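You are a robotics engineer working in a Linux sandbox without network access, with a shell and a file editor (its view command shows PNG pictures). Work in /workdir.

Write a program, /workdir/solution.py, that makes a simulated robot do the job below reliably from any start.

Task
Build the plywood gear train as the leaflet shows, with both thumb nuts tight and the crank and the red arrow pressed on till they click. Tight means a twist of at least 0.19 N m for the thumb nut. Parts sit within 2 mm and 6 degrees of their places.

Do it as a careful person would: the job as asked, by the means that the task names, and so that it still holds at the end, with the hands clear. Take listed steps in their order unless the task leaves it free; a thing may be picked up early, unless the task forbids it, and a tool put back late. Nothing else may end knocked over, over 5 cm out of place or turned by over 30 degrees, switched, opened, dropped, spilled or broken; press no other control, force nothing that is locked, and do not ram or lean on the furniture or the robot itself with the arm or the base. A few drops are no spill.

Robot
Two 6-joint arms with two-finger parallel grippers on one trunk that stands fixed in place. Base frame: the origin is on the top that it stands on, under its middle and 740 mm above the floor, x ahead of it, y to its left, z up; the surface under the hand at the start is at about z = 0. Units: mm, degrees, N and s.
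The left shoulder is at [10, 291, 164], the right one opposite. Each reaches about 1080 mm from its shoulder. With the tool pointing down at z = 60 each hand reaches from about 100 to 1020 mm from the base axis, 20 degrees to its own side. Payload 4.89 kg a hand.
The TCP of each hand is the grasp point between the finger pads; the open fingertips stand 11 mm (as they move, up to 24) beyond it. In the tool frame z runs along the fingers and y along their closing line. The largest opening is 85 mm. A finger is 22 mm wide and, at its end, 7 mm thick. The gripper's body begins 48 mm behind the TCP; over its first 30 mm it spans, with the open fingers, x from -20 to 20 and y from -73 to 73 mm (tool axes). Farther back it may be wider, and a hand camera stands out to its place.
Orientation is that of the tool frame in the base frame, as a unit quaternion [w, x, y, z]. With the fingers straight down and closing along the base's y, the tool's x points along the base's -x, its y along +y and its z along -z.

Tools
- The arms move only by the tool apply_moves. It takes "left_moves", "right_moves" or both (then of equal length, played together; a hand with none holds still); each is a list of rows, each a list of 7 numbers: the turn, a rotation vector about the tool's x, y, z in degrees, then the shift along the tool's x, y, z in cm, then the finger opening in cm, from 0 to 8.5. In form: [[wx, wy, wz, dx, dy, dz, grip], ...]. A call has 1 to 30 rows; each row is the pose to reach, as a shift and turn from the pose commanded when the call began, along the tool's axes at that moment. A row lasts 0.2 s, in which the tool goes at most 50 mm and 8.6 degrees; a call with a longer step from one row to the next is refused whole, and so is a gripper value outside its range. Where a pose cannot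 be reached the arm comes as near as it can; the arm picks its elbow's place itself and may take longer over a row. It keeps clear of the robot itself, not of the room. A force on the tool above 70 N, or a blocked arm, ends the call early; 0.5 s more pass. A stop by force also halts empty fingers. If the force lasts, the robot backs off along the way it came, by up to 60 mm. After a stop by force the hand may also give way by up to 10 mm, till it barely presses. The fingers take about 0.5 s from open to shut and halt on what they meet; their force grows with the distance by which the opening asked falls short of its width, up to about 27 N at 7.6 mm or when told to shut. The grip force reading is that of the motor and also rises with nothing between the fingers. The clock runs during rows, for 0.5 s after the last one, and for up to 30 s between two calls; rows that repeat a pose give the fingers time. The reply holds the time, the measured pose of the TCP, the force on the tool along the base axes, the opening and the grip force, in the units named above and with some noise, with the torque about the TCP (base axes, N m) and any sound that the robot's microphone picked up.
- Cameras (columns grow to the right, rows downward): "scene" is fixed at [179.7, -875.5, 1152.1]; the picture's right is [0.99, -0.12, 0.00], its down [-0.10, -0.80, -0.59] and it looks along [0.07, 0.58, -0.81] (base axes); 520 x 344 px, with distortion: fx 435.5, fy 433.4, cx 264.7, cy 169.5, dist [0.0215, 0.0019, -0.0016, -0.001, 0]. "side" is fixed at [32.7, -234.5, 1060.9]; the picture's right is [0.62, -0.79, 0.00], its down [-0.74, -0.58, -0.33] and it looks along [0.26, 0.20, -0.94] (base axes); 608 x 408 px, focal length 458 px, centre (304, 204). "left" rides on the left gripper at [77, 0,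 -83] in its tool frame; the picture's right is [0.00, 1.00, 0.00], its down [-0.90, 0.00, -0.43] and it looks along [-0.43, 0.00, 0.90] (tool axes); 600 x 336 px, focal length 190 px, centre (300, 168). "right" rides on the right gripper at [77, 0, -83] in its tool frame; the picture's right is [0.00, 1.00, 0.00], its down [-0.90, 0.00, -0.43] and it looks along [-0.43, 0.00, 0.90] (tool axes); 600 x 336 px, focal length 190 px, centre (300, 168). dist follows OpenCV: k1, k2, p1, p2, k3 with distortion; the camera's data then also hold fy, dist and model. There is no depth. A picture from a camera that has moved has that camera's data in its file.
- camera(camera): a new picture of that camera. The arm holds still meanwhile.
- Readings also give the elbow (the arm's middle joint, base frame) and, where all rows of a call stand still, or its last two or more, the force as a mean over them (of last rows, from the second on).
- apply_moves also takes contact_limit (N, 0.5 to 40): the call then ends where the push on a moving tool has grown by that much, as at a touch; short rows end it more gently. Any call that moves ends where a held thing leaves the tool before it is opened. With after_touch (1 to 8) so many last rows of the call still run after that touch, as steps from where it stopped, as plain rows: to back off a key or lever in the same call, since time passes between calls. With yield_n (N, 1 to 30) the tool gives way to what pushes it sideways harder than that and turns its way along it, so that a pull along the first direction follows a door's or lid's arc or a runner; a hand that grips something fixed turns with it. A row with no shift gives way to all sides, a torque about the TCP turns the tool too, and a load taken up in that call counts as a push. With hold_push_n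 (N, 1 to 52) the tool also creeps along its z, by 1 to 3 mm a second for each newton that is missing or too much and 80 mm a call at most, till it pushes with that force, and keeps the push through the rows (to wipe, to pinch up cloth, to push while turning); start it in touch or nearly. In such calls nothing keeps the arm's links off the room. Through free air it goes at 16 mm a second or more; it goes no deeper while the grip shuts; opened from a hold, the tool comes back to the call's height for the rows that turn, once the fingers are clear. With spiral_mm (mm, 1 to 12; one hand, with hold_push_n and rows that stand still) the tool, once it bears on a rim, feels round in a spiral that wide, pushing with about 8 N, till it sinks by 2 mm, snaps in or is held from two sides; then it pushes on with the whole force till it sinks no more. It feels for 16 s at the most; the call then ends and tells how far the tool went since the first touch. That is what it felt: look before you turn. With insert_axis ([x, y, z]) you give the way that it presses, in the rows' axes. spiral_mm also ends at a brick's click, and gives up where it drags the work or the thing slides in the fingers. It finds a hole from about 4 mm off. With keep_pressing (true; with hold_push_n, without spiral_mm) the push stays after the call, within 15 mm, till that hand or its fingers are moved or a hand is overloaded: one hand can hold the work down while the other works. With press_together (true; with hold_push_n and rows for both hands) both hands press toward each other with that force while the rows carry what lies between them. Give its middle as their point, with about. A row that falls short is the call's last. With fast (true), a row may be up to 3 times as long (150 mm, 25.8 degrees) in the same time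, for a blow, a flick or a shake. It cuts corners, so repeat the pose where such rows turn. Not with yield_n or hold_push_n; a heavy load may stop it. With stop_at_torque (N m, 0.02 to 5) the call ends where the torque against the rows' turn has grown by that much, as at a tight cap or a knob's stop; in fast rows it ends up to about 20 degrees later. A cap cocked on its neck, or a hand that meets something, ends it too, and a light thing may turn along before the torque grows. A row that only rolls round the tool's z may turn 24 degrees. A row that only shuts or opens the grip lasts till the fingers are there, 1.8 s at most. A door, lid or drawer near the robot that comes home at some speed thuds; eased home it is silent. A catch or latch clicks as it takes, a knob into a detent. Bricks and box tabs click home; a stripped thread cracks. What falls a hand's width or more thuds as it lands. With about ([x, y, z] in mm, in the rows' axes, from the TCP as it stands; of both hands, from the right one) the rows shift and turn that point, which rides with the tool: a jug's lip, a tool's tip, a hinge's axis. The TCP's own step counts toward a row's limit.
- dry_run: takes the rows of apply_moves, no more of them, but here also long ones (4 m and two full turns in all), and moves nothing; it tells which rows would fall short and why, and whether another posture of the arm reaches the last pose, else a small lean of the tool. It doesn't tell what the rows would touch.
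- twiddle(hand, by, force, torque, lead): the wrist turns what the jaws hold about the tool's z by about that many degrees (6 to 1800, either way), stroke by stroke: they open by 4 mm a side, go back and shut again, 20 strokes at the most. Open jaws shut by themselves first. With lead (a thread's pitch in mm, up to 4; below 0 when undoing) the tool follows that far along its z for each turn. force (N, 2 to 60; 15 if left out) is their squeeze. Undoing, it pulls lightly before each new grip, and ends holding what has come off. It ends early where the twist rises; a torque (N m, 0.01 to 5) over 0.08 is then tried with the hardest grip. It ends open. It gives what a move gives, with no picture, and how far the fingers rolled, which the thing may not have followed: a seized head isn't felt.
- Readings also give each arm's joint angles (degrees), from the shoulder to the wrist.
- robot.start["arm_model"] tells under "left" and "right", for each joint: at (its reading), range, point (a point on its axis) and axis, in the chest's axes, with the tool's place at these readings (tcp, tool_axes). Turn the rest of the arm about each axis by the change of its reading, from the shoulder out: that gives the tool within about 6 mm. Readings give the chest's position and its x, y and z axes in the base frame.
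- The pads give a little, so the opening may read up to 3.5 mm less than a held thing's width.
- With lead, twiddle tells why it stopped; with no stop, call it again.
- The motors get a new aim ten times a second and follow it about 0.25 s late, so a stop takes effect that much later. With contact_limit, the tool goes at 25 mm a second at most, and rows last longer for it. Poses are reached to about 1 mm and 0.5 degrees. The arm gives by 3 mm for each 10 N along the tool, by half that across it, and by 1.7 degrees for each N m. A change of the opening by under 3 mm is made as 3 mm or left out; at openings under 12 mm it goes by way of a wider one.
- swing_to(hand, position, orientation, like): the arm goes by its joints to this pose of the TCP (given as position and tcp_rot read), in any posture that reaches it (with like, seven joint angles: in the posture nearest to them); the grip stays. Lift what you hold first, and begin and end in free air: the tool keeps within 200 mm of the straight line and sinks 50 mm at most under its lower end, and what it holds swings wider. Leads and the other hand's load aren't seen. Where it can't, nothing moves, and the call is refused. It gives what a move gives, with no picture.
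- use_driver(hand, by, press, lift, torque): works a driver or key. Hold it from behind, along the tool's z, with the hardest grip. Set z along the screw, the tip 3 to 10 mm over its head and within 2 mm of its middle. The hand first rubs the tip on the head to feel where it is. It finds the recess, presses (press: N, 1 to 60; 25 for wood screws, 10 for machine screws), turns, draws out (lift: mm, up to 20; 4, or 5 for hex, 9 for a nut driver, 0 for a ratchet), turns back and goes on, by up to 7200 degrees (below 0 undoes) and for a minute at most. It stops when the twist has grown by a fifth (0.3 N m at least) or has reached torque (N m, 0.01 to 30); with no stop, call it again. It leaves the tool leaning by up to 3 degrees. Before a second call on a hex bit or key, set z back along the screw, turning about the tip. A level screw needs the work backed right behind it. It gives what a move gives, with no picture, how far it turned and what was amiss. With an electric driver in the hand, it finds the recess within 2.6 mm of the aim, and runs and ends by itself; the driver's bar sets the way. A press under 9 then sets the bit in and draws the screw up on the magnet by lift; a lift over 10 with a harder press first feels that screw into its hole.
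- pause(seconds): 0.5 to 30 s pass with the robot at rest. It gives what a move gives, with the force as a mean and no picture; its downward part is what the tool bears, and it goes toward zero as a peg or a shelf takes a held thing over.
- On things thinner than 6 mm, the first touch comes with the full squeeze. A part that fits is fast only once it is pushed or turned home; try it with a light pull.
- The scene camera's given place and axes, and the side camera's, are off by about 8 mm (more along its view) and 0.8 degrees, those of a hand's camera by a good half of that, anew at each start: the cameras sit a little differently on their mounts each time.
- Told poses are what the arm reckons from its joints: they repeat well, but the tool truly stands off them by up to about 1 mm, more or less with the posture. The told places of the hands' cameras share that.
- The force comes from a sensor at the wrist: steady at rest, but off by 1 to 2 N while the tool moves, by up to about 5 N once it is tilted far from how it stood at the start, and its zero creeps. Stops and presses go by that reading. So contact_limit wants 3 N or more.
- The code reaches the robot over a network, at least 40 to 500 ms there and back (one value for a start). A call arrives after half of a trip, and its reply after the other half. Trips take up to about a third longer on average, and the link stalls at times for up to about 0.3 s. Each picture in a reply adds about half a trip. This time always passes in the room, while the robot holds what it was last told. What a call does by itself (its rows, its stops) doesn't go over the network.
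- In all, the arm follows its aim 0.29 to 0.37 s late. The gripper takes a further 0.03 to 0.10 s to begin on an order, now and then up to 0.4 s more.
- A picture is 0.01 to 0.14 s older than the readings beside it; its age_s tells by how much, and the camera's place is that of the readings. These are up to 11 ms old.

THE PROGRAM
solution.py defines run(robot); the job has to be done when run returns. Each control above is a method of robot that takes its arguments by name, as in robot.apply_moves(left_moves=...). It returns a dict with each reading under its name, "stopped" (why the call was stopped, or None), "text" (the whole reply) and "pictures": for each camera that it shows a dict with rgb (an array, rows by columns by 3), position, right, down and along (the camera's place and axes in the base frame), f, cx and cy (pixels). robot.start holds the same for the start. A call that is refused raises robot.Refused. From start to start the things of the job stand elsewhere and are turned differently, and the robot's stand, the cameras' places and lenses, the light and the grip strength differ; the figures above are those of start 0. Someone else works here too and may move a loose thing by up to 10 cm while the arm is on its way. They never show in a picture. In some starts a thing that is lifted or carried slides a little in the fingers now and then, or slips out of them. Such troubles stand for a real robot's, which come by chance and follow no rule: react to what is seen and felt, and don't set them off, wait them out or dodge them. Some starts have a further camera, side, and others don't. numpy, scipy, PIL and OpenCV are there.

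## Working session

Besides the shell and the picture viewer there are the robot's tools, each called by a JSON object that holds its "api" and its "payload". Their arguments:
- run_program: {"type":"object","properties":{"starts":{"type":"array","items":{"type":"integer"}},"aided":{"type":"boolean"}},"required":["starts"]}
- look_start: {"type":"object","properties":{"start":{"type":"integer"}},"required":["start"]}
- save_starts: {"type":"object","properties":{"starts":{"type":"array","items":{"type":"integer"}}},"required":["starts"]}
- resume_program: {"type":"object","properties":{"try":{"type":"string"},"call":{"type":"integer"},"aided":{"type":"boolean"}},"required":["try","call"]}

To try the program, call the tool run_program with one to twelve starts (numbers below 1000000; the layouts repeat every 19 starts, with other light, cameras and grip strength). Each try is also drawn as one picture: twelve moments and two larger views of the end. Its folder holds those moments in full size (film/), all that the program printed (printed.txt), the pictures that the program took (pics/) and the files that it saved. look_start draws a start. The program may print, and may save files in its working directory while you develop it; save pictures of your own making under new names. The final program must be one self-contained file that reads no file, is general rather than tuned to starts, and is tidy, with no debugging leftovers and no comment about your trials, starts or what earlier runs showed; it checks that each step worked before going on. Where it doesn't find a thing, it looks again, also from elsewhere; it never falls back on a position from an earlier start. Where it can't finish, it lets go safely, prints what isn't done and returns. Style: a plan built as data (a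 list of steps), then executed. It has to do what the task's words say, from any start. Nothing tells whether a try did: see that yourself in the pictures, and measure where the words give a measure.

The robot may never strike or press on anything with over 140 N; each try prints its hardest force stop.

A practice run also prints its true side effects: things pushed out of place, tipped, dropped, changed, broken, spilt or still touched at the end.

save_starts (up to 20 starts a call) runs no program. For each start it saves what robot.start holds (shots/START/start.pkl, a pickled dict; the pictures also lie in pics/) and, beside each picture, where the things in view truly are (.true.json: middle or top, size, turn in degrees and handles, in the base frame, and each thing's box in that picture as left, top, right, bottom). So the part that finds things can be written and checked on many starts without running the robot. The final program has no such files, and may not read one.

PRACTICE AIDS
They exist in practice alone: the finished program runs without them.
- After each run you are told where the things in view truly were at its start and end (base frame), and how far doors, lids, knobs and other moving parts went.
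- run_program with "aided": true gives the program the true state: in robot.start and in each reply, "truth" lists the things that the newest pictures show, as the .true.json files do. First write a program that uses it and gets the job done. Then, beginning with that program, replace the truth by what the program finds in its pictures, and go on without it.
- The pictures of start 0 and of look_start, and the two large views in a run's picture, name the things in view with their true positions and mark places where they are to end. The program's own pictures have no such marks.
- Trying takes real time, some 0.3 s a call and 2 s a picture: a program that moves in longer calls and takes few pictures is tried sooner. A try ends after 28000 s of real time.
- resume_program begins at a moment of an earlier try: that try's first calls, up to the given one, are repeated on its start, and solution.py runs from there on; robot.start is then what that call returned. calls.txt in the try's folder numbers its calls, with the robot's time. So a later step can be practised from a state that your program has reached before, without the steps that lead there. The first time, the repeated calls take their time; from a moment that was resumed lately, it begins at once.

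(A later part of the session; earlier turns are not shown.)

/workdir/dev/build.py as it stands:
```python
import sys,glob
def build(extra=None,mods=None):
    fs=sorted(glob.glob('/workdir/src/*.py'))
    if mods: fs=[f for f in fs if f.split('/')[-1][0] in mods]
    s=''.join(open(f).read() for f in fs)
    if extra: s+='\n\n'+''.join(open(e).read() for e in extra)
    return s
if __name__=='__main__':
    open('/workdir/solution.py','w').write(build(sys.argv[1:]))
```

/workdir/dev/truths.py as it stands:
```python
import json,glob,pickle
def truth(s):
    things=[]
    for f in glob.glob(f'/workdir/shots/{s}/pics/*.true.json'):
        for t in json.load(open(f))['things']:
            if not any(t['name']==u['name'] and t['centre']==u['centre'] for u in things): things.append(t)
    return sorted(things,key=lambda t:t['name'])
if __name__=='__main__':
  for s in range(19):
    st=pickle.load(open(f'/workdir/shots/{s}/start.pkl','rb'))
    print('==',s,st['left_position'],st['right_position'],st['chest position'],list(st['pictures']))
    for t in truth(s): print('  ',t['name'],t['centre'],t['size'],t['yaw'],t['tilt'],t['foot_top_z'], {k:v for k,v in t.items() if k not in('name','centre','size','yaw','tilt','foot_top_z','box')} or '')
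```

```bash
cd /workdir; cat src/d_vision.py src/d_vision2.py
```

```text
# ----------------------------------------------------------------------------
# Seeing: shapes are laid over the hand cameras' pictures and moved till they fit.
# ----------------------------------------------------------------------------

GAMMA = 2.0                             # edges lie truest in linear light
FLAT = (30, 30, 0.02, 0.02, 0.02, 20)   # how far a fit may move a pose: x, y, z and the three turns
LYING = (30, 30, 1, 20, 20, 20)
FREE = (30, 30, 10, 20, 20, 20)


def ramp(value, low, high):
    return np.clip((value - low) / (high - low), 0, 1)


def sample(image, pixels, mode=cv2.INTER_LINEAR):
    return cv2.remap(image, pixels.astype("f4"), None, mode, borderMode=cv2.BORDER_CONSTANT)


class View:
    """A picture from a hand's camera, with the parts of the robot that may be in it."""

    def __init__(self, picture, arm, other):
        told = frame(picture["right"], picture["down"], picture["along"], picture["position"])
        self.arm = arm
        self.tool = told @ inverse(CAMERA_MOUNT)
        self.tool[:3, 3] = arm.pose[:3, 3]
        self.fingers = [solid.moved(self.tool) for solid in finger_solids(arm.opening)]
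        self.links = np.vstack([arm.balls()[0, :24], other.balls()[0]])
        self.rgb = np.asarray(picture["rgb"])
        self.size = np.array(self.rgb.shape[1::-1])
        self.f, self.centre = picture["f"], np.array([picture["cx"], picture["cy"]]) - 0.5

    @property
    def camera(self):
        return self.tool @ self.arm.mount

    def pixels(self, local):
        """Where points, given in the camera's frame, fall in the picture."""
        return local[..., :2] / np.maximum(local[..., 2:], 1e-3) * self.f + self.centre

    def project(self, points):
        return self.pixels(apply(inverse(self.camera), points))

    def ground(self, pixels, z):
        """Where the rays through the pixels reach that height."""
        camera = self.camera
        rays = np.concatenate([(pixels - self.centre) / self.f, np.ones(pixels.shape[:-1] + (1,))], -1)
        rays = rays @ camera[:3, :3].T
        return camera[:3, 3] + rays * ((z - camera[2, 3]) / np.minimum(rays[..., 2], -1e-3))[..., None]

    def sees(self, points, solids=(), grow=1.5):
        """Which points are in the picture and hidden neither by the robot nor by the solids."""
        eye, pixels = self.camera[:3, 3], self.project(points)
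        seen = ((pixels > 1) & (pixels < self.size - 2)).all(1)
        rays, toward_links = points - eye, self.links[:, :3] - eye
        along = np.clip(unit(rays) @ toward_links.T, 0, np.linalg.norm(rays, axis=1)[:, None])
        closest = (toward_links ** 2).sum(1) - 2 * along * (unit(rays) @ toward_links.T) + along ** 2
        seen &= (closest > self.links[:, 3] ** 2).all(1)
        for solid in self.fingers:
            seen &= ~solid.hides(eye, points, 1.5)
        for solid in solids:
            seen &= ~solid.hides(eye, points, grow)
        return seen

    @functools.lru_cache(maxsize=4)
    def colours(self):
        """Each pixel's brightness, and its logs of red and of blue over green."""
        smooth = cv2.GaussianBlur(self.rgb.astype("f4"), (0, 0), 0.6)
        logs = np.log(smooth + 6)
        return smooth.mean(2), logs[..., ::2] - logs[..., 1:2]

    @functools.lru_cache(maxsize=10)
    def gradients(self):
        """The slopes of each colour along the rows and the columns, and the slope of a faint edge."""
        linear = cv2.GaussianBlur((self.rgb.astype("f4") + 8) ** GAMMA, (0, 0), 0.6)
        level = cv2.blur(linear, (9, 9)) ** (1 / GAMMA)
        faint = (2.3 + 0.09 * level.mean(2, keepdims=True)) * GAMMA * level ** (GAMMA - 1)
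        return [image.round().astype("i2") for image in (cv2.Scharr(linear, -1, 1, 0) / 32,
                                                         cv2.Scharr(linear, -1, 0, 1) / 32, faint)]

    def paint(self, colour):
        """How well each pixel agrees with the colour, from 0 to 1."""
        light, chroma = self.colours()
        pale, deep, spread = map(np.float32, PAINTS[colour])
        off = chroma - np.float32(self.arm.cast) - pale
        off -= np.clip(off @ (deep - pale) / norm(deep - pale) ** 2, 0, 1)[..., None] * (deep - pale)
        agreement = 1 / (1 + ((off ** 2).sum(2) / spread ** 2) ** 2)
        if colour in ("white", "grey", "wood", "brass", "yellow"):
            agreement = np.maximum(agreement, ramp(light, 215, 238) * (0.9 if colour in ("white", "wood") else 0.6))
        if colour in ("white", "black"):
            window = 1 + 2 * round(32 * self.f / max(self.camera[2, 3], 130))
            contrast = light / (cv2.medianBlur(light.astype("u1"), window) + 1.0)
            among_colours = ramp(cv2.blur(agreement, (window, window)), 0.6, 0.4)
            dark = np.maximum(ramp(contrast, 0.9, 0.65), among_colours * ramp(contrast, 1.6, 1.25))
            agreement *= ramp(contrast, 0.95, 1.2) if colour == "white" else dark
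        return agreement.astype("f4")

    @functools.lru_cache(maxsize=6)
    def edge_maps(self):
        """For eight directions, stacked: how clear an edge of that direction is near each pixel."""
        *slopes, faint = self.gradients()
        gx, gy = (slope / faint.astype("f4") for slope in slopes)
        xx, xy, yy = (gx * gx).sum(2), (gx * gy).sum(2), (gy * gy).sum(2)
        maps = []
        for c, s, _ in (np.float32(toward(22.5 * k)) for k in range(8)):
            across = np.maximum(xx * s * s - 2 * xy * c * s + yy * c * c, 0)
            clarity = across / (across + 1) * (across / (xx + yy + 1e-6)) ** 3
            maps.append(np.maximum(clarity, 1.2 * cv2.GaussianBlur(clarity, (0, 0), 2)).astype("f2"))
        return np.array(maps)

    def open_pixels(self, solids):
        """Where in the picture the table is hidden neither by the robot nor by the solids."""
        pixels = np.dstack(np.meshgrid(*(np.arange(1.5, size, 4) for size in self.size)))
        seen = self.sees(self.ground(pixels, 0).reshape(-1, 3), solids).reshape(pixels.shape[:2])
        return cv2.resize(seen.astype("f4"), tuple(self.size))

    def nearest_edges(self, pixels, normals, width):
        """How far along each normal the picture's nearest matching edge lies, and how clear it is."""
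        steps = np.arange(-round(5 * width + 2), round(5 * width + 2) + 1) / 2
        lines = pixels[:, None] + steps[:, None] * normals[:, None]
        *slopes, faint = self.gradients()
        faint = sample(faint, pixels[:, None]) + 1e-3
        gx, gy = (sample(slope, lines, cv2.INTER_CUBIC) / faint for slope in slopes)
        across = ((gx * normals[:, :1, None] + gy * normals[:, 1:, None]) ** 2).sum(2)
        strength = np.sqrt(across)
        peaks = (strength[:, 1:-1] >= strength[:, :-2]) & (strength[:, 1:-1] >= strength[:, 2:])
        clarity = strength / (strength + 1) * (across / ((gx ** 2 + gy ** 2).sum(2) + 1e-6)) ** 2
        clarity = clarity[:, 1:-1] * peaks
        best, rows = (clarity * np.exp(-0.5 * (steps[1:-1] / width) ** 2)).argmax(1), np.arange(len(pixels))
        a, b, c = (strength[rows, best + k] for k in range(3))
        finer = 0.25 * (a - c) / np.minimum(a - 2 * b + c, -1e-6) * peaks[rows, best]
        return steps[best + 1] + finer, clarity[rows, best]

    def compare(self, kind, pose, solids, width):
        """The kind's seen edge points, how their places in the picture change as they move, their
        offsets from the picture's edges, and the trust in these."""
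        camera = self.camera
        eye = apply(inverse(pose), camera[:3, 3])
        points, along, lengths = (column[0] for column in kind.shape.outline(eye[None]))
        seen = lengths > 0
        for solid in kind.shape.solids:
            seen &= ~solid.hides(eye, points, -0.7)
        points, along = apply(pose, points[seen]), along[seen] @ pose[:3, :3].T
        seen = self.sees(points, solids)
        if not seen.any():
            return np.zeros((0, 3)), np.zeros((0, 3)), np.zeros(0), np.zeros(0)
        points, along = points[seen], along[seen]
        local = apply(inverse(camera), points)
        pixels = self.pixels(local)
        normals = unit(self.project(points + 0.1 * along) - pixels)[:, ::-1] * (1, -1)
        offsets, clarity = self.nearest_edges(pixels, normals, width)
        pulls = np.column_stack([normals, -(normals * local[:, :2]).sum(1) / local[:, 2]]) * self.f / local[:, 2:]
        return points, pulls @ camera[:3, :3].T, offsets, clarity / (1 + (offsets / (0.6 * width)) ** 2)


def leverage(axes, points, pulls):
    """How shifts along and turns about the axes move the points in the picture."""
    points, pulls = apply(inverse(axes), points), pulls @ axes[:3, :3]
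    return np.hstack([pulls, np.radians(np.cross(points, pulls))])


def near(solids, place, reach):
    return [solid for solid in solids if solid.distance(place) < reach]


def fit(kind, start, views, solids=(), spread=FREE, widths=(3, 2, 1.5, 1, 1), axes=None):
    """Moves a pose till the kind's edges lie on the pictures'. Returns it with the share that do."""
    middle = apply(start, kind.middle)
    axes = shift(middle) if axes is None else axes
    solids = near(solids, middle, kind.radius + 90)
    stiffness = np.diag(1 / np.square(spread))
    change, pose = np.zeros(6), start
    for width in widths:
        points, pulls, offsets, trust = map(np.concatenate, zip(*(view.compare(kind, pose, solids, width)
                                                                  for view in views)))
        if len(trust) < 10:
            return start, 0.0
        rows = leverage(shift(axes[:3, :3] @ change[:3]) @ axes, points, pulls)
        change += np.linalg.solve(rows.T * trust @ rows + stiffness, rows.T @ (trust * offsets) - stiffness @ change)
        pose = axes @ nudge(change) @ inverse(axes) @ start
    return rigid(pose), float(trust.mean())


def calibrate(arms, pose, close, far):
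    """Fits the base's pose together with the way that each camera sits on its mount: first to the
    close pictures, then to the far ones too. Returns the pose and how well the poorer camera agrees."""
    stiffness = np.diag(1 / np.square([30, 30, 20] + [4, 4, 6, 0.5, 0.5, 0.3] * 2))
    change, start = np.zeros(15), pose
    stages = [(close, width) for width in (10, 10, 8, 8, 6, 5, 4, 3, 2, 1.5)]
    for views, width in stages + [(close + far, width) for width in (3, 2, 2, 1.5, 1, 1)]:
        normal, right_side, support = stiffness.copy(), -stiffness @ change, {arm: [0] for arm in arms}
        for view in views:
            points, pulls, offsets, trust = view.compare(BASE, pose, (), width)
            rows = np.hstack([leverage(shift(pose[:3, 3]), points, pulls)[:, [0, 1, 5]],
                              *(-leverage(view.camera, points, pulls) * (view.arm is arm) for arm in arms)])
            normal += rows.T * trust @ rows / width ** 2
            right_side += rows.T @ (trust * offsets) / width ** 2
            support[view.arm].extend(trust)
        change += np.linalg.solve(normal, right_side)
        pose = shift(*change[:2], 0) @ start @ turn(change[2] * Z)
        for arm, six in zip(arms, change[3:].reshape(2, 6)):
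            arm.mount = CAMERA_MOUNT @ nudge(six)
    return pose, min(np.mean(trust) for trust in support.values())


def colour_cast(view):
    """How far the camera's colours are off, judged by the mat."""
    table = np.array([(x, y, 0) for x in range(130, 480, 10) for y in range(-450, 550, 10)], float)
    chroma = sample(view.colours()[1], view.project(table[view.sees(table)])[None])[0]
    green = np.array([-0.22, -0.18])
    for spread in (0.25, 0.15, 0.1, 0.1):
        green = np.median(chroma[np.linalg.norm(chroma - green, axis=1) < spread], axis=0)
    return green - (-0.28, -0.125)


def left_edge(views):
    """Where the green mat ends on the left, at the wall."""
    ys = np.arange(450.0, 1000.0, 4)
    edges = []
    for view, x in itertools.product(views, range(150, 500, 50)):
        points = np.column_stack([np.full(len(ys), x), ys, 0 * ys])
        green, seen = -sample(view.colours()[1], view.project(points)[None])[0, :, 0], view.sees(points)
        step = np.r_[-np.ones(6), np.ones(6)]
        drop = np.convolve(green, step, "same") * (np.convolve(seen, np.abs(step), "same") == len(step))
        if drop.max() > 0.6:
            edges.append(ys[drop.argmax()])
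    return float(np.median(edges)) if len(edges) > 2 else None


# ----------------------------------------------------------------------------
# Searching: colour tells where to look, and many poses are tried there.
# ----------------------------------------------------------------------------

TABLE = (90, 560, -700, 760)        # where things are looked for: x and y from and to
PLAIN = 0.62                        # how sure a find is that needs no rival
BOARDS = (BRIDGE_BOARD, GEAR_BOARD)


def rotations(vectors):
    return Rotation.from_rotvec(vectors, degrees=True).as_matrix()


class Search:
    """A search in some pictures among known things. It covers the table, the boards and the things beneath."""

    def __init__(self, views, known, beneath=()):
        self.views = views
        self.beneath = beneath
        self.solids, self.floors = [], []
        self.open = {view: view.open_pixels([]) for view in views}
        self.random = np.random.default_rng(0)
        for thing in known:
            self.add(thing)

    def add(self, thing):
        """What a known thing covers in the pictures is left out from now on, unless it is searched on."""
        solids, searched = thing.solids(), thing.kind in BOARDS or thing in self.beneath
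        floors = solids[:1] if thing.kind in (BASE, *BOARDS) else solids if searched else []
        self.floors += [(thing.kind, solid) for solid in floors]
        if thing.kind not in BOARDS:
            self.solids += solids
            for view, solid in itertools.product(self.views, solids[len(floors) if searched else 0:]):
                corners = apply(inverse(view.camera) @ solid.pose, solid.corners(1.0))
                if corners[:, 2].max() > 30:
                    corners[:, 2] = np.maximum(corners[:, 2], 30)
                    cv2.fillConvexPoly(self.open[view], cv2.convexHull(view.pixels(corners).round().astype("i4")), 0)

    def floor(self, kind, points):
        """The height at which the kind would rest at the points."""
        heights = np.zeros(points.shape[:-1])
        for owner, solid in self.floors:
            local = np.abs((points[..., :2] - solid.pose[:2, 3]) @ solid.pose[:2, :2])
            beyond = np.linalg.norm(local, axis=-1) - solid.half[0] if solid.round else (local - solid.half[:2]).max(-1)
            top = CRADLE_TOP if (kind, owner) == (BRIDGE, BRIDGE_BOARD) else solid.pose[2, 3] + solid.half[2]
            heights = np.maximum(heights, top * (beyond < -2.5))
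        return heights

    def resting(self, kind, turns, anchors, places):
        """Poses with these turns, with the anchor points over these places, let down onto the table."""
        poses = np.tile(np.eye(4), (len(turns), 1, 1))
        poses[:, :3, :3] = turns
        poses[:, :2, 3] = places - (turns @ anchors[..., None])[:, :2, 0]
        if not kind.yaws:
            hull = kind.hull @ turns.transpose(0, 2, 1) + poses[:, None, :3, 3]
            poses[:, 2, 3] = (self.floor(kind, hull) - hull[..., 2]).max(1)
        return poses

    def seeds(self, kind, patch, area):
        """Places in the area that look like the patch, the likeliest first."""
        colour, size = patch.colour, patch.size
        step = max(2.5, size / 12)
        grid = np.dstack(np.meshgrid(np.arange(*area[:2], step), np.arange(*area[2:], step), 0.0))
        grid[..., 2] = self.floor(kind, grid) + patch.height
        total, weight = 0, 0.02
        for view in self.views:
            pixels = view.project(grid)
            seen = sample(self.open[view], pixels) * (250 / np.linalg.norm(grid - view.camera[:3, 3], axis=2)) ** 3
            total, weight = total + seen * sample(view.paint(colour), pixels), weight + seen
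        middle, around = (cv2.GaussianBlur(total / weight, (0, 0), k * size / step) for k in (0.4, 1.2))
        response = middle - around
        peaks = (response > 0.07) & (response >= cv2.dilate(response, np.ones((1 + int(2 * size / step),) * 2)))
        peaks &= response > 0.25 * response.max()
        return grid[peaks][np.argsort(-response[peaks])][:10]

    def best_views(self, kind, place, count):
        """The views that show most of the kind at that place."""
        ring = place + np.column_stack([circle(0.7 * kind.radius, corners=12), np.zeros(12)])
        worth = {view: sample(self.open[view], view.project(ring)[None]).mean() ** 2
                 / (norm(view.camera[:3, 3] - place) + kind.radius) for view in self.views}
        ranked = sorted(self.views, key=worth.get, reverse=True)[:count]
        return [view for view in ranked if worth[view] > 0.4 * worth[ranked[0]]]

    def scores(self, kind, poses, views):
        """How much of the right colours and edges each pose covers."""
        shape, total = kind.shape, np.zeros(len(poses))
        for view in views:
            local = inverse(view.camera) @ poses
            turns, origins = local[:, :3, :3].transpose(0, 2, 1), local[:, None, :3, 3]
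            eyes = -(origins @ local[:, :3, :3])[:, 0]
            for colour, spots in shape.spots.items():
                pixels = view.pixels(spots[:, :3] @ turns + origins)
                worth = (sample(view.paint(colour), pixels) - 0.4) * sample(self.open[view], pixels)
                area = np.maximum(cosines(eyes, spots[:, :3], spots[:, 3:6]), 0) * spots[:, 6]
                total += 2 * (worth * area).sum(1) / spots[:, 6].sum() / len(shape.spots)
            points, along, lengths = shape.outline(eyes, 1 + len(shape.edges) // 130 * 2)
            points = points @ turns + origins
            pixels = view.pixels(points)
            along = (view.pixels(points + along @ turns) - pixels) * points[..., 2:] / view.f
            sector = np.round(np.arctan2(along[..., 1], along[..., 0]) * 8 / np.pi).astype(int) % 8
            column, row = np.moveaxis(np.clip(pixels + 0.5, 0, view.size - 1).astype(int), 2, 0)
            worth = (view.edge_maps()[sector, row, column] - 0.3) * sample(self.open[view], pixels)
            total += 2 * (worth * lengths * np.linalg.norm(along, axis=2)).sum(1) / shape.edges[:, 12].sum()
        return total / len(views)

    def climb(self, kind, patch, turns, seed, views, tilting, keep=10, brood=20):
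        """Starts from each turn at the seed and improves the best poses by trial. Returns them, the best first."""
        anchor, size = patch.points.mean(0), patch.size
        anchors = anchor + (self.random.choice(patch.points, len(turns)) - anchor) * self.random.random((len(turns), 1))
        poses = self.resting(kind, turns, anchors, seed[:2])
        poses = poses[np.argsort(-self.scores(kind, poses, views))[:keep]]
        for scale in (1, 0.8, 0.6, 0.4, 0.3, 0.2, 0.12, 0.07):
            young = np.repeat(poses, brood, 0)
            steps = self.random.normal(0, scale, (len(young), 5)) * (np.arange(len(young)) % brood > 0)[:, None]
            turns = rotations(steps[:, 2:] * (tilting, tilting, 1) * min(13, 700 / kind.radius)) @ young[:, :3, :3]
            places = (young[:, :3, :3] @ anchor + young[:, :3, 3])[:, :2] + steps[:, :2] * (2 + 0.2 * size)
            young = self.resting(kind, turns, anchor, places)
            scores = self.scores(kind, young, views).reshape(-1, brood)
            poses = young[scores.argmax(1) + brood * np.arange(len(scores))]
        return poses[np.argsort(-scores.max(1))]

    def sureness(self, kind, pose, views, support):
        """How sure a fitted pose is. Enough of the kind has to be in sight and to have the right colours."""
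        facing, seen, agreeing = 1e-6, 1e-6, 0
        for view, (colour, spots) in itertools.product(views, kind.shape.spots.items()):
            eye = apply(inverse(pose), view.camera[:3, 3])
            area = np.maximum(cosines(eye[None], spots[:, :3], spots[:, 3:6]), 0) * spots[:, 6]
            pixels = view.project(apply(pose, spots[:, :3]))[None]
            in_sight = area * sample(self.open[view], pixels)
            facing, seen = facing + area.sum(), seen + in_sight.sum()
            agreeing += (in_sight * sample(view.paint(colour), pixels)).sum()
        likeness = ramp(seen / facing, 0.1, 0.5) * ramp(agreeing / seen, 0.15, 0.45)
        return likeness * (support + 0.3 * self.scores(kind, pose[None], views)[0]) - 0.03 * (off_level(pose) > 4)

    def polish(self, kind, pose, views):
        """Fits a pose to the edges, level if it is nearly so. Returns it and how sure it is."""
        widths = (8, 5, 3, 2, 1.5, 1, 1) if kind.radius > 100 else (2.5, 2, 1.5, 1, 1)
        if off_level(pose) > 4:
            pose, support = fit(kind, pose, views, self.solids, LYING, widths)
        if off_level(pose) <= 4:
            level = turn(aligning(pose[:3, 2], Z * np.sign(pose[2, 2]))) @ pose
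            pose = self.resting(kind, level[None, :3, :3], kind.middle, apply(pose, kind.middle)[:2])[0]
            pose, support = fit(kind, pose, views, self.solids, FLAT, widths)
        return pose, self.sureness(kind, pose, views, support)

    def spun(self, kind, pose, views):
        """The pose turned about its axis to where it fits best."""
        if kind is LEAFLET or not kind.period:
            return pose
        spins = pose @ np.array([turn(angle * Z) for angle in np.arange(0, kind.period, 2.0)])
        return spins[self.scores(kind, spins, views).argmax()]

    def examine(self, kind, patch, seed):
        """The pose that fits best at the seed, and how sure it is."""
        large = kind.radius > 100
        views = self.best_views(kind, seed, 4 if large else 3)
        if not views:
            return None, 0.0
        upright = rotations(np.outer(np.linspace(*kind.yaws or (0, 360), 900 if large else 180), Z))
        starts = [(upright, False)]
        if not kind.yaws:
            starts.append((Rotation.random(700, self.random).as_matrix(), True))
            if not kind.reversible:
                starts.append((upright @ rotations([180, 0, 0]), False))
        found = []
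        for turns, tilting in starts:
            poses = self.climb(kind, patch, turns, seed, views, tilting, keep=12 if tilting else 6)
            for pose in poses[:3 if tilting or large else 1]:
                found.append(self.polish(kind, self.spun(kind, pose, views), views))
        return max(found, key=lambda result: result[1])

    def find(self, kind, area=TABLE):
        """The likeliest thing of the kind in the area, or None, and how sure that is."""
        best, surest = None, 0.0
        for patch, seed in ((patch, seed) for patch in kind.patches for seed in self.seeds(kind, patch, area)):
            pose, sure = self.examine(kind, patch, seed)
            if sure > surest and not (kind.yaws and self.floor(kind, pose[None, :3, 3]).any()):
                best, surest = Thing(kind, pose), sure
            if sure > PLAIN and kind.radius < 100:
                break
        return best, surest

    def hanging(self, kind, seat, top):
        """The pose that fits best on the pin through the seat, upright or cocked, and how sure it is."""
        found, count = [], 2500
        for tilt in (0.5, min(8, 250 / kind.radius)):
            spins = np.outer(self.random.uniform(0, 360 * (kind.radius < 100), count), Z)
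            poses = np.tile(seat, (count, 1, 1))
            poses[:, :3, :3] = rotations(self.random.normal(0, tilt, (count, 3))) @ rotations(spins) @ seat[:3, :3]
            poses[:, 2, 3] = self.random.uniform(seat[2, 3], top, count)
            for start in poses[np.argsort(-self.scores(kind, poses, self.views))[:8]]:
                pose, support = fit(kind, start, self.views, self.solids, (1, 1, 4, tilt, tilt, 8))
                found.append((pose, self.sureness(kind, pose, self.views, support)))
        return max(found, key=lambda result: result[1])
```

```bash
cd /workdir; export OMP_NUM_THREADS=1 OPENBLAS_NUM_THREADS=1; time python dev/x4.py; cat dev/ed.py; cat dev/data.py | head -30; ls runs | tail -40
```

```text
031_start202 150 drive pinion exp [378.21  -2.29  87.9 ] 26 0 true [377.0, -2.0, 88.0] 9.0 0 ['bring_over', 'line_up']
    -40>-38:0.19/0.13 -35>-35:0.20/0.13 -30>-33:0.18/0.15 -25>-19:0.52/0.24 -20>-18:0.55/0.24 -15>-17:0.55/0.25 -10>-16:0.51/0.26 -5>-3:0.19/0.15 0>0:0.20/0.14 5>2:0.19/0.14 10>16:0.35/0.10 15>18:0.44/0.09 20>18:0.45/0.08 25>19:0.42/0.08 30>33:0.14/0.07 35>36:0.16/0.06 40>38:0.18/0.08
031_start203 244 output gear exp [319.85  31.65 133.15] -90 0 true [320.0, 31.0, 134.0] 98.0 0 ['bring_over', 'line_up']
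    -40>-42:0.13/0.12 -35>-32:0.48/0.16 -30>-32:0.48/0.16 -25>-23:0.12/0.18 -20>-22:0.14/0.16 -15>-12:0.48/0.14 -10>-12:0.48/0.13 -5>-3:0.14/0.18 0>-2:0.14/0.19 5>8:0.50/0.23 10>8:0.50/0.23 15>17:0.15/0.22 20>18:0.15/0.22 25>28:0.49/0.19 30>28:0.48/0.19 35>37:0.13/0.13 40>38:0.13/0.13
030_start135 279 output gear exp [326.82 530.04 115.22] 156 0 true [327.0, 530.0, 115.0] -29.0 0 ['recover', 'set_down']
    -40>-42:0.25/0.11 -35>-35:0.16/0.15 -30>-28:0.24/0.11 -25>-25:0.46/0.20 -20>-22:0.23/0.16 -15>-15:0.15/0.18 -10>-8:0.27/0.33 -5>-5:0.49/0.35 0>-2:0.26/0.31 5>6:0.17/0.26 10>12:0.24/0.14 15>15:0.46/0.16 20>18:0.25/0.10 25>25:0.14/0.13 30>32:0.23/0.05 35>35:0.45/0.13 40>38:0.26/0.12
028_start124 342 double gear exp [277.1   58.92 115.3 ] -146 0 true [277.0, 60.0, 115.0] 42.0 3 ['bring_over', 'line_up']
    -40>-37:0.15 -35>-35:0.19 -30>-31:0.35 -25>-29:0.34 -20>-20:0.15 -15>-15:0.14 -10>-11:0.30 -5>-5:0.14 0>2:0.14 5>5:0.17 10>9:0.50 15>10:0.41 20>21:0.13 25>25:0.12 30>29:0.32 35>34:0.16 40>41:0.18
030_start132 222 double gear exp [ 410.35 -135.2   120.19] 90 68 true [410.0, -135.0, 120.0] 24.0 68 ['put_on', 'set_down']
    -40>-66:0.00 -35>-62:0.00 -30>-57:0.00 -25>-51:0.00 -20>-44:0.00 -15>-35:0.00 -10>-25:0.00 -5>-13:0.00 0>0:0.00 5>13:0.00 10>25:0.00 15>35:0.00 20>44:0.00 25>51:0.00 30>57:0.00 35>62:0.00 40>66:0.00
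027_start111 189 double gear exp [260.09 285.13 114.59] -15 0 true [259.0, 285.0, 113.0] -20.0 6 ['put_on', 'set_down']
    -40>-39:0.18 -35>-36:0.17 -30>-31:0.14 -25>-25:0.13 -20>-19:0.15 -15>-16:0.14 -10>-11:0.15 -5>-4:0.15 0>0:0.16 5>4:0.16 10>9:0.15 15>15:0.14 20>21:0.15 25>24:0.16 30>29:0.17 35>35:0.14 40>41:0.15
030_start149 254 double gear exp [ 469.59 -345.05  120.7 ] 30 68 true [470.0, -345.0, 121.0] 69.0 62 ['put_on', 'set_down']
    -40>-17:0.25 -35>-15:0.22 -30>-13:0.23 -25>-10:0.25 -20>-8:0.26 -15>-6:0.29 -10>-4:0.31 -5>-1:0.25 0>-1:0.22 5>1:0.23 10>3:0.24 15>5:0.26 20>8:0.30 25>10:0.32 30>13:0.27 35>15:0.23 40>17:0.23
031_start211 265 pillar sleeve exp [342.67  25.   125.5 ] -4 0 true [341.0, 25.0, 126.0] -120.0 1 ['bring_over', 'line_up']
    -40>-40:0.29 -35>-35:0.23 -30>-30:0.24 -25>-25:0.29 -20>-20:0.24 -15>-15:0.25 -10>-10:0.29 -5>-5:0.24 0>0:0.24 5>5:0.29 10>10:0.24 15>15:0.25 20>20:0.29 25>25:0.24 30>30:0.24 35>35:0.29 40>40:0.23
028_start124 706 thumb nut exp [365.24 255.49 116.74] -151 15 true [365.0, 255.0, 116.0] -164.0 16 ['put_on', 'set_down']
    -40>-38:0.17 -35>-34:0.16 -30>-29:0.17 -25>-24:0.17 -20>-19:0.16 -15>-14:0.17 -10>-9:0.17 -5>-4:0.16 0>1:0.17 5>6:0.17 10>11:0.16 15>16:0.17 20>21:0.17 25>26:0.16 30>31:0.17 35>36:0.17 40>41:0.16
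030_start145 813 crank exp [374.99   6.76 119.29] -166 0 true [375.0, 7.0, 120.0] -168.0 0 ['bring_over', 'line_up']
    -40>-38:0.13 -35>-35:0.15 -30>-30:0.13 -25>-24:0.16 -20>-22:0.19 -15>-14:0.15 -10>-9:0.19 -5>-3:0.24 0>-2:0.25 5>3:0.19 10>10:0.19 15>14:0.18 20>18:0.17 25>25:0.17 30>31:0.18 35>36:0.18 40>41:0.18
031_start201 147 drive pinion exp [330.82  67.46  87.12] 12 0 true [330.0, 67.0, 88.0] -168.0 0 ['bring_over', 'line_up']
    -40>-37:0.35/0.06 -35>-36:0.36/0.06 -30>-35:0.32/0.05 -25>-22:0.14/0.12 -20>-19:0.18/0.15 -15>-17:0.18/0.17 -10>-6:0.29/0.27 -5>-1:0.43/0.30 0>-0:0.45/0.31 5>1:0.43/0.32 10>8:0.25/0.23 15>16:0.18/0.16 20>19:0.16/0.14 25>22:0.14/0.13 30>34:0.32/0.07 35>36:0.35/0.06 40>37:0.35/0.05
def sub(f,old,new,count=1):
    p='/workdir/src/'+f if '/' not in f else '/workdir/'+f; s=open(p).read()
    assert s.count(old)>=1,(f,old[:60]); assert count!=1 or s.count(old)==1,(f,'many',old[:60])
    open(p,'w').write(s.replace(old,new))
def between(f,a,b,new):
    p='/workdir/src/'+f; s=open(p).read(); i=s.index(a); j=s.index(b,i) if b else len(s)
    open(p,'w').write(s[:i]+new+s[j:])
import pickle,glob,sys,os,time
sys.path.insert(0,'/workdir/dev')
from build import build
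exec(build())
from truths import truth
KINDS={k.name:k for k in(BASE,SHORT_SPACER,TALL_SPACER,SLEEVE,NUT,PINION,OUTPUT_GEAR,DOUBLE_GEAR,BRIDGE,CRANK,ARROW)}
KINDS.update({'gear train base':BASE,'gear parts board':GEAR_BOARD,'bridge parts board':BRIDGE_BOARD,'gear train leaflet':LEAFLET})
RUNS={int(r.split('start')[1]):r for r in sorted(glob.glob('/workdir/runs/00[78]_start*')) if os.path.exists(r+'/shots.pkl') and os.path.getsize(r+'/shots.pkl')>3e6}
def load(s):
    st=pickle.load(open(f'/workdir/shots/{s%19}/start.pkl','rb')); A={n:Arm(n,st) for n in('left','right')}
    V=[]
    for p in pickle.load(open(RUNS[s]+'/shots.pkl','rb')):
        a=A[p['cam']]; o=A['left' if p['cam']=='right' else 'right']; a.pose=p['tool']; o.pose=p['other']; v=View(p,a,o); v.tag=p['tag']; V.append(v)
    T=truth(s%19)
    for t in pickle.load(open(RUNS[s]+'/parts.pkl','rb')).values():
        if not any(t['name']==u['name'] and norm(np.array(t['centre'])-u['centre'])<4 for u in T): T.append(t)
    return A,V,T
def true_pose(t):
    k=KINDS[t['name']]
    if k is LEAFLET: return flat(*t['centre'][:2],0,t['yaw'])@shift(0,-96.5,0)
    if k in(GEAR_BOARD,BRIDGE_BOARD,BASE): return flat(*t['centre'][:2],0,t['yaw'])
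    if t['tilt'] not in(0,180): return None
    p=flat(*t['centre'][:2],t['foot_top_z'][0]+k.height/2,t['yaw'])@turn([t['tilt'],0,0])@shift(-k.middle)
    return p
def overlay(v,items,k=3,pad=14,crop=True):
    im=cv2.resize(v.rgb[...,::-1].copy(),None,fx=k,fy=k,interpolation=cv2.INTER_CUBIC); U=[]
    for kind,pose in items:
        pts,_,off,tr=v.compare(kind,pose,[],1)
        if not len(pts): continue
        uv=v.project(pts); U.append(uv)
026_start83
027_start101
027_start103
027_start105
027_start106
027_start111
027_start113
027_start96
027_start98
027_start99
028_start102
028_start104
028_start107
028_start108
028_start118
028_start124
028_start130
028_start132
028_start97
029_start97
030_start104
030_start124
030_start132
030_start135
030_start137
030_start145
030_start146
030_start149
031_start200
031_start201
031_start202
031_start203
031_start204
031_start205
031_start206
031_start207
031_start208
031_start209
031_start210
031_start211
real	0m1.733s
user	0m1.650s
sys	0m0.076s
```

```bash
cd /workdir; sed -n 150,387p src/b_shapes.py
```

```text
        points = []
        for solid in self.solids:
            hx, hy, hz = solid.half
            ring = circle(hx, corners=16) if solid.round else [
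                (x, y) for x in np.linspace(-hx, hx, 2 + int(hx / 6)) for y in (-hy, hy)]
            levels = np.linspace(-hz, hz, 2 + int(hz / 8))
            points.append(apply(solid.pose, [(x, y, z) for x, y in ring for z in levels]))
        return np.vstack(points)


def ring_shape(colour, radius, height):
    shape = Shape()
    shape.drum(colour, radius, height, circle(3.55, corners=10))
    return shape


def nut_shape():
    """A disc that stands on a collar."""
    shape = Shape()
    shape.wall(12.6, 3.2, 11.3)
    shape.paint_wall("brass", 12.6, 2.5, 12)
    collar = np.column_stack([circle(7.2, corners=24), np.zeros(24)])
    for (a, b), z in itertools.product(zip(collar, np.roll(collar, -1, 0)), (0, 2.7)):
        shape.line(a + z * Z, b + z * Z, unit(a + b), unit(a + b))
    for z, edge, face in ((0, 3.2, -Z), (12, 11.3, Z)):
        shape.rim(circle(12.6), edge, face, walled=True)
        shape.rim(circle(3.7, corners=10), z, face)
        shape.paint_ring("brass", 3.7, 12.6, z, face)
    shape.solids += [cylinder(12.6, 2.5, 12), cylinder(7.2, 0, 2.5)]
    return shape


def shaft_gear_shape(colour, outline, shoulder):
    shape = Shape(2.5)
    shape.wheel(colour, outline, 0, covered=7.5)
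    shape.rim(circle(3.2, corners=10), 0, -Z)
    shape.shaft(shoulder, 6)
    return shape


def square_shape():
    """The end of a shaft, from its shoulder up."""
    shape = Shape(1.2)
    shape.shaft(0, -8)
    return shape


def double_gear_shape():
    shape = Shape(3.0)
    shape.wheel("wood", BIG_WHEEL, 0, covered=17)
    shape.wheel("yellow", SMALL_WHEEL, 9)
    shape.spots["yellow"] = shape.spots["yellow"][shape.spots["yellow"][:, 5] > 0]
    shape.rim(circle(3.1, corners=10), 0, -Z)
    shape.rim(circle(3.1, corners=10), 15)
    return shape


def pointer_shape(colour, outline):
    """A hub with a square hole and a flat arm that points along -y."""
    shape = Shape()
    shape.drum(colour, 11, 12, oblong(4, 4))
    shape.edges = shape.edges[(shape.edges[:, 2] > 0) | (shape.edges[:, 1] > outline[0][1] + 0.5)]
    for z, face in ((0, -Z), (6, Z)):
        shape.rim(np.array(outline, float), z, face, walled=True, closed=False)
        shape.paint_patch(colour, (-3, 3, 2), (-27, -12, 5), z, face)
    return shape


def arrow_shape():
    shape = pointer_shape("red", [(-4, -10.2), (-4, -20), (-8, -20), (0, -33.2), (8, -20), (4, -20), (4, -10.2)])
    shape.solids += [box(-4, 4, -29, -10, 0, 6), box(-7, 7, -23, -20, 0, 6), box(-1, 1, -33, -29, 0, 6)]
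    return shape


def crank_shape():
    shape = pointer_shape("brown", [(-6, -9.2), (-6, -24.6), (-7, -28), (-5, -33), (0, -35),
                                    (5, -33), (7, -28), (6, -24.6), (6, -9.2)])
    shape.wall(6, 6, 21, y=-28)
    shape.rim(circle(6, y=-28, corners=14), 21, walled=True)
    shape.paint_ring("brown", 0, 6, 22, y=-28)
    shape.paint_wall("brown", 6, 6, 22, y=-28)
    shape.solids += [box(-6, 6, -34, -10, 0, 6), cylinder(6, 6, 21.5, y=-28)]
    return shape


def bridge_shape():
    shape = Shape(3.5)
    bosses = (POSTS[0], AXLES[0], AXLES[3], POSTS[1])
    side = [POSTS[0] * X + 14 * toward(a) for a in np.linspace(180, 308, 9)]
    for x in bosses[1:3]:
        side += [x * X + 14 * toward(a) for a in np.linspace(232, 308, 6)]
    side += [POSTS[1] * X + 14 * toward(a) for a in np.linspace(232, 360, 9)[:-1]]
    outline = np.vstack([side, -np.array(side)])[:, :2]
    for z, face in ((0, -Z), (6, Z)):
        shape.rim(outline, z, face)
        shape.paint_patch("wood", (-120, 120, 17), (-9, 9, 2), z, face)
        for x in AXLES + POSTS:
            shape.rim(circle(7.3 if x in bosses[1:3] else 3.2, x, corners=10), z, face)
    shape.solids += [box(-126, 126, -11, 11, 0, 6)] + [cylinder(14, 0, 6, x) for x in bosses]
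    return shape


def base_shape():
    shape = Shape(4.0)
    shape.rim(oblong(133, 45, 8), PLATE_TOP)
    shape.solids.append(box(-133, 133, -45, 45, 0, PLATE_TOP))
    shape.paint_patch("brown", (-126, 126, 12), (-24, 38, 4), PLATE_TOP)
    shape.paint_patch("white", (-78, -46, 5), (-36, -34, 2), PLATE_TOP)
    shape.spacing = 2.5
    shape.rim(np.array([(-85.3, -35), (-71.3, -41.5), (-71.3, -37.5), (-43.8, -37.5),
                        (-43.8, -32.5), (-71.3, -32.5), (-71.3, -28.5)]), PLATE_TOP)
    for x in AXLES:
        shape.rim(circle(6.95, x, corners=16), WASHER_TOP)
    shape.spacing = 4.0
    for x, top in zip(AXLES + POSTS, AXLE_TOPS + (POST_TOP, POST_TOP)):
        shape.wall(2.9, WASHER_TOP + 2, top - 2, x)
        shape.solids.append(cylinder(3, PLATE_TOP, top, x))
    return shape


def board_shape(hx, hy, cradle=False):
    shape = Shape(8.0)
    shape.rim(oblong(hx, hy, 6), BOARD_TOP)
    shape.paint_patch("grey", (8 - hx, hx - 8, 8), (8 - hy, hy - 8, 6), BOARD_TOP)
    shape.solids.append(box(-hx, hx, -hy, hy, 0, BOARD_TOP))
    if cradle:
        shape.solids += [box(x - 4, x + 4, 45, 79, BOARD_TOP, CRADLE_TOP + 4) for x in (-39, 39)]
    return shape


def leaflet_shape():
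    """The sheet leans back along y from its lower edge, on a stand."""
    shape = Shape(10.0)
    lean = shift(0, 0, 5) @ turn([60.2, 0, 0])
    corners = apply(lean, [(-210, 0, 0), (210, 0, 0), (210, 297, 0), (-210, 297, 0)])
    for a, b in zip(corners, np.roll(corners, -1, 0)):
        shape.line(a, b, lean[:3, 2], lean[:3, 2])
    spots = [(x, y, 0) for x in np.linspace(-200, 200, 12) for y in (8, 30, 100)]
    shape.paint("paper", apply(lean, spots), Z, 400 * 50)
    around = [(x, -10, 0) for x in np.linspace(-200, 200, 12)]
    around += [(x, y, 0) for x in (-250, -235, -220, 220, 235, 250) for y in (5, 15)]
    shape.paint("mat", np.array(around), Z, 400 * 50)
    shape.solids += [box(-210, 210, 0, 297, -4, 0).moved(lean), box(-150, 150, 70, 193, 0, 130)]
    return shape


@dataclass(eq=False)
class Handle:
    """A place to take a thing by: the fingers close on the z axis of its frame."""
    width: float
    zone: tuple                             # the heights at which the pads may bear
    closings: range = range(0, 360, 15)     # the headings along which they may close
    frame: np.ndarray = field(default_factory=lambda: np.eye(4))


def faces(z0, z1, radius, x=0.0, y=0.0):
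    """A handle across two flat faces."""
    return Handle(z1 - z0, (-radius, radius), range(90, 360, 180), shift(x, y, (z0 + z1) / 2) @ turn(90 * X))


def ring_handles(radius, height):
    return Handle(2 * radius, (0, height)), faces(0, height, radius - 1)


SMALL_RIM = Handle(33.7, (0, 6), range(18, 360, 36))
BIG_RIM = (Handle(58.2, (0, 6), range(0, 360, 20)), *(faces(0, 6, 4, *23 * toward(a)[:2]) for a in range(0, 360, 45)))


class Patch:
    """The spots of one colour on a shape, which a search goes by."""

    def __init__(self, colour, spots):
        self.colour, self.points = colour, spots[:, :3]
        self.height = np.average(spots[:, 2], weights=spots[:, 6] * (0.3 + spots[:, 5]).clip(0))
        self.size = 0.55 * math.sqrt(spots[:, 6] @ (0.15 + 0.85 * spots[:, 5]).clip(0))


@dataclass(eq=False)
class Kind:
    """A kind of thing: its shape, its symmetry and where the fingers take it."""
    name: str
    shape: Shape
    period: float = 360.0       # it looks the same after this turn about z; 0 if it is round
    reversible: bool = False    # it is the same upside down
    handles: tuple = ()         # it is fitted by the first; the others serve to get it out of an awkward place
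    yaws: tuple = ()            # of a thing that only ever stands upright, from and to
    colours: int = 1            # how many of its colours a search needs, to find it however it lies

    def __post_init__(self):
        self.hull = self.shape.hull()
        self.balls = np.pad(self.hull, ((0, 0), (0, 1)))
        self.height = self.hull[:, 2].max()
        self.middle = (self.hull.min(0) + self.hull.max(0)) / 2
        self.radius = np.linalg.norm(self.hull - self.middle, axis=1).max()
        spots = self.shape.spots
        self.patches = [Patch(colour, spots[colour]) for colour in PAINTS if colour in spots][:self.colours]
        flips = [np.eye(4), about(self.height / 2 * Z, 180 * X)][:1 + self.reversible]
        spins = np.arange(0, 360, self.period or 15)
        self.twins = np.array([turn(spin * Z) @ flip for flip in flips for spin in spins])


@dataclass(eq=False)
class Thing:
    """A thing on the table."""
    kind: Kind
    pose: np.ndarray

    @property
    def middle(self):
        return apply(self.pose, self.kind.middle)

    def solids(self):
        return [solid.moved(self.pose) for solid in self.kind.shape.solids]


BASE = Kind("base", base_shape(), yaws=(0, 360))
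LEAFLET = Kind("leaflet", leaflet_shape(), yaws=(-115, -65))
GEAR_BOARD = Kind("gear board", board_shape(125, 90), 180, yaws=(0, 180))
BRIDGE_BOARD = Kind("bridge board", board_shape(135, 90, cradle=True), 180, yaws=(0, 180))
SHORT_SPACER = Kind("short spacer", ring_shape("green", 10, 9), 0, True, ring_handles(10, 9))
TALL_SPACER = Kind("tall spacer", ring_shape("white", 10, 18), 0, True, ring_handles(10, 18))
SLEEVE = Kind("pillar sleeve", ring_shape("black", 9, 36), 0, True, ring_handles(9, 36))
NUT = Kind("thumb nut", nut_shape(), 0, False, (Handle(25.4, (3, 11.5)), faces(0, 12, 6.5)))
PINION = Kind("drive pinion", shaft_gear_shape("yellow", SMALL_WHEEL, 58), 180, False,
              (Handle(14, (8, 56)), SMALL_RIM, Handle(8, (59, 68), range(0, 360, 90))))
OUTPUT_GEAR = Kind("output gear", shaft_gear_shape("blue", BIG_WHEEL, 40), 180, False,
                   (Handle(14, (8, 38)), *BIG_RIM, Handle(8, (41, 50), range(0, 360, 90))))
DOUBLE_GEAR = Kind("double gear", double_gear_shape(), 180, False,
                   (Handle(33.7, (9, 15), SMALL_RIM.closings), *BIG_RIM, faces(0, 15, 11)), colours=2)
BRIDGE = Kind("bridge plate", bridge_shape(), 180, True,
              tuple(Handle(22.2, (0, 6), range(90, 360, 180), shift(x, 0, 0)) for x in (0, -20, 20, -38, 38, -88, 88)))
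CRANK = Kind("crank", crank_shape(), 360, False,
             (*ring_handles(11, 12), Handle(12, (7, 21), frame=shift(0, -28, 0)), faces(0, 22, 5, y=-28)))
ARROW = Kind("arrow", arrow_shape(), 360, False, (*ring_handles(11, 12), faces(0, 6, 6, y=-23)))
SQUARE = Kind("square", square_shape())
TOOTH = {PINION: 36, OUTPUT_GEAR: 20}       # the turn from tooth to tooth of the gears that end in a square
GEARS = (PINION, DOUBLE_GEAR, OUTPUT_GEAR)
RATIO = 18 / 10
```

```bash
cd /workdir; export OMP_NUM_THREADS=1 OPENBLAS_NUM_THREADS=1; cat dev/log.sh; sh dev/log.sh 031_start203 "=== step 5" 220 | head -70
```

```text
#!/bin/sh
# log.sh run [from-pattern] : the log without plain moves
sed -n "/${2:-^wall\|^===}/,\$p" /workdir/runs/$1/log.txt | grep -v '^  #.* w[0-9.]* $' | grep -v '^  File\|^    [a-z~^]\|^ *[~^]*$' | sed 's/; the commanded pose now lies on the row.s line, as far along as the tool got//; s/the force on the tool changed by as much as was asked/TOUCH/; s/; the commanded pose is now the measured one//' | cut -c1-${3:-420}
=== step 5 the output gear on the fourth axle call 199 clock 368.5
 spot 202 0.66 output gear c[209.82 215.33  25.25] yaw -157.9 tilt 0.0 ~err[-0.2  0.3  0.2] yaw -138 tilt 0
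 round 4 output gear c[209.78 215.06  25.25] yaw -137.9 tilt 0.0 ~err[-0.2  0.1  0.3] yaw -138 tilt 0
   sups walk_round [0.5] [0.28, 0.4, 0.28, 0.26, 0.27, 0.27, 0.28, 0.27, 0.26]
 move left direct lean 0/0 worth 2.31 width 14 open 30 daring 0 goal [320.07  31.56  39.79] tilt 0
  #217 dry_run every row is in reach
   felt False miss [ 0.2  0.2 -0.1] 
   sups seize [0.48, 0.5] 
  #221 406s  l30  p[225.1 189.9 174.2] F[-0.2  0.1  0.4] T[-0.02 -0.02  0.01] w0.0 stopped in row 6 (left hand): the held thing left the tool
TROUBLE #221 the output gear slipped out of the fingers
the output gear on the fourth axle: the output gear slipped out of the fingers
 spot 224 0.65 output gear c[216.22 195.56  25.25] yaw -100.1 tilt 0.0 ~err[0.2 0.6 0.2] yaw -120 tilt 0
 round 4 output gear c[216.29 195.65  25.25] yaw 59.8 tilt 0.0 ~err[0.3 0.7 0.2] yaw -120 tilt 0
   sups walk_round [0.52] [0.26, 0.24, 0.23, 0.26, 0.25, 0.25, 0.23, 0.25, 0.34]
 move left direct lean 0/0 worth 2.31 width 14 open 30 daring 0 goal [320.07  31.56  39.79] tilt 0
  #238 dry_run every row is in reach
   felt False miss [ 0.3 -0.5 -0.3] 
   sups seize [0.47, 0.5] 
 load 244 sup 0.21 d [3.4 0.  1.6] [-1.1 -1.1  1.3] output gear c[319.81  28.28 131.52] yaw -91.6 tilt 1.5 ~err[-0.2 -2.7 -2.5] yaw 98 tilt 0
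 base sup [0.58, 0.58, 0.58, 0.38, 0.27] d [-0.18  0.1 ] 0.14 err[-0.1  0.6  0. ] yaw -90 tilt 0
   felt False miss [-0.3  0.2 -0.1] h 65.5
 load 247 sup 0.21 d [0.1 0.1 0. ] [-0.  -0.1 -0.1] output gear c[319.61  31.8   90.69] yaw -90.1 tilt 0.1 ~err[-0.4 -3.2 -2.3] yaw 99 tilt 2
 base sup [0.54, 0.54, 0.54, 0.35, 0.33] d [0.1  0.12] -0.09 err[ 0.   0.7 -0. ] yaw -90 tilt 0
  #248 452s  l10 contact=8.0 p[319.6  35.5  97.9] F[ 0.5 -0.2  1.8] T[-0.02  0.06  0.02] w14.1 stopped in row 5 (left hand): TOUCH
   felt True miss [-0.3 -0.3 23.7] h 57.6
  #249 459s  l3 hold_pu=8 spiral_=4 insert_=[-0.02  0.02  1.  ] p[319.6  31.7  81.8] F[0.5 0.3 1.8] T[ 0.   -0.01  0.01] w13.7 the left tool went since the first touch: [0.1, -3.7, -16.1] | stopped in row 3 (left hand): 
  #250 461s  l4 contact=8.0 p[319.6  31.7  81.8] F[0.1 0.2 1.6] T[ 0.01 -0.02  0.02] w13.7 stopped in row 4 (left hand): TOUCH
   felt True miss [ 0.  -0.   7.7] h 41.5
   felt False miss [ 0.1  0.  -0.3] h 41.5
 base sup [0.55, 0.55, 0.55, 0.36, 0.32] d [ 0.01 -0.24] -0.06 err[ 0.   0.4 -0. ] yaw -90 tilt 0
 onpin 254 1.4 output gear c[319.81  31.54  66.49] yaw -94.1 tilt 0.0 ~err[-0.2  1.5 -3.5] yaw 103 tilt 3
   sups find_on_pin [0.29, 0.2, 0.25, 0.21, 0.22, 0.14] 
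 done None local [-0.01 -0.2   1.44] spin -4.1 output gear c[319.81  31.54  66.49] yaw -94.1 tilt 0.0 ~err[-0.2  1.5 -3.5] yaw 103 tilt 3
=== step 6 the pillar sleeve on the first post call 255 clock 465.8
 spot 259 1.02 pillar sleeve c[ 307.98 -145.55   34.  ] yaw 102.5 tilt 0.0 ~err[-1.   0.4 -0. ] yaw -87 tilt 0
 move right direct lean 0/0 worth 2.29 width 18 open 34 daring 0 goal [320.07 207.33  20.  ] tilt 0
  #264 dry_run every row is in reach
   felt False miss [-0.3  0.4  0.2] 
   sups seize [0.73, 0.72] 
 load 270 sup 0.42 d [-1.5  0.1 -0.1] [ 0.   0.3 -0. ] pillar sleeve c[319.43 208.81 127.16] yaw 120.0 tilt 0.1 ~err[-0.6  1.8 -2.8] yaw -68 tilt 0
 base sup [0.59, 0.59, 0.59, 0.38, 0.6] d [-0.71 -0.34] -0.03 err[-0.7  0.1 -0. ] yaw -90 tilt 0
   felt False miss [0.1 0.  1. ] h 82.0
 load 273 sup 0.46 d [-0. -0. -0.] [ 0.   0.1 -0. ] pillar sleeve c[319.57 206.94 100.  ] yaw 120.0 tilt 0.1 ~err[-0.4  1.9 -3. ] yaw -68 tilt 0
 base sup [0.6, 0.6, 0.6, 0.42, 0.6] d [-0.08 -0.25] 0.01 err[-0.8 -0.2 -0. ] yaw -90 tilt 0
  #274 500s  r22 contact=8.0 p[319.7 205.  106.2] F[0.1 0.7 2.4] T[0. 0. 0.] w16.3 stopped in row 8 (right hand): TOUCH
   felt True miss [ 0.3 -0.4 57. ] h 71.0
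  #275 508s  r3 hold_pu=8 spiral_=4 insert_=[ 0.01 -0.    1.  ] p[319.4 207.2  52.2] F[-0.1  0.   2. ] T[-0.07  0.02 -0.02] w16.3 the right tool went since the first touch: [-0.5, 2.4, -53.9] | stopped in row 3 (right ha
   felt False miss [0.1 0.3 3. ] h 17.0
 base sup [0.51, 0.51, 0.51, 0.36, 0.33] d [0.38 0.16] 0.05 err[-0.4  0.  -0. ] yaw -90 tilt 0
 onpin 279 -0.1 pillar sleeve c[319.62 206.96  37.89] yaw 119.9 tilt 0.0 ~err[-0.4 -0.  -0.1] yaw -68 tilt 0
   sups find_on_pin [0.51, 0.36, 0.37, 0.3, 0.28, 0.26, 0.24, 0.17, 0.15] 
 done None local [-0.05 -0.01 -0.11] spin -0.1 pillar sleeve c[319.62 206.96  37.89] yaw 119.9 tilt 0.0 ~err[-0.4 -0.  -0.1] yaw -68 tilt 0
=== step 7 the pillar sleeve on the second post call 280 clock 513.2
 spot 283 0.99 pillar sleeve c[ 249.73 -189.54   34.  ] yaw -160.7 tilt 0.0 ~err[-0.3 -0.5 -0. ] yaw 131 tilt 0
 move right direct lean 0/0 worth 2.29 width 18 open 34 daring 0 goal [319.64 -16.89  20.  ] tilt 0
  #288 dry_run every row is in reach
   felt False miss [0.3 0.2 0.6] 
   sups seize [0.73, 0.71] 
 load 294 sup 0.43 d [-0.1 -0.1  0. ] [-0.  -0.3 -0. ] pillar sleeve c[319.05 -16.33 125.87] yaw -75.0 tilt 0.3 ~err[ 0.  -0.3 -0.1] yaw -143 tilt 0
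 base sup [0.62, 0.62, 0.62, 0.62, 0.39] d [ 0.31 -0.01] -0.10 err[-0.1 -0.  -0. ] yaw -90 tilt 0
   felt False miss [-0.7  0.1 -0.2] h 80.8
 load 297 sup 0.42 d [ 0.  -0.1  0. ] [-0.  -0.1 -0. ] pillar sleeve c[319.19 -16.74  98.76] yaw -75.0 tilt 0.4 ~err[ 0.2  0.3 -0.2] yaw -143 tilt 0
 base sup [0.63, 0.63, 0.63, 0.52, 0.55] d [-0.2   0.02] 0.07 err[-0.3  0.   0. ] yaw -90 tilt 0
  #298 546s  r22 contact=8.0 p[319.6 -16.7  55.6] F[-0.7  0.2  2. ] T[ 0.03 -0.08 -0.01] w17.7 stopped in row 22 (right hand): TOUCH
   felt True miss [ 0.1 -0.1  5.9] h 19.9
 base sup [0.55, 0.55, 0.4, 0.2, 0.25] d [-0.17  0.06] 0.01 err[-0.4  0.1  0. ] yaw -90 tilt 0
 onpin 301 -0.4 pillar sleeve c[319.66 -16.83  37.64] yaw -74.9 tilt 0.1 ~err[-0.3  0.2 -0.4] yaw -144 tilt 0
   sups find_on_pin [0.52, 0.52, 0.36, 0.33, 0.36, 0.32, 0.26, 0.21, 0.18] 
 done None local [ 0.01  0.11 -0.36] spin 0.1 pillar sleeve c[319.66 -16.83  37.64] yaw -74.9 tilt 0.1 ~err[-0.3  0.2 -0.4] yaw -144 tilt 0
=== step 8 the bridge plate on the sleeves call 302 clock 550.0
```

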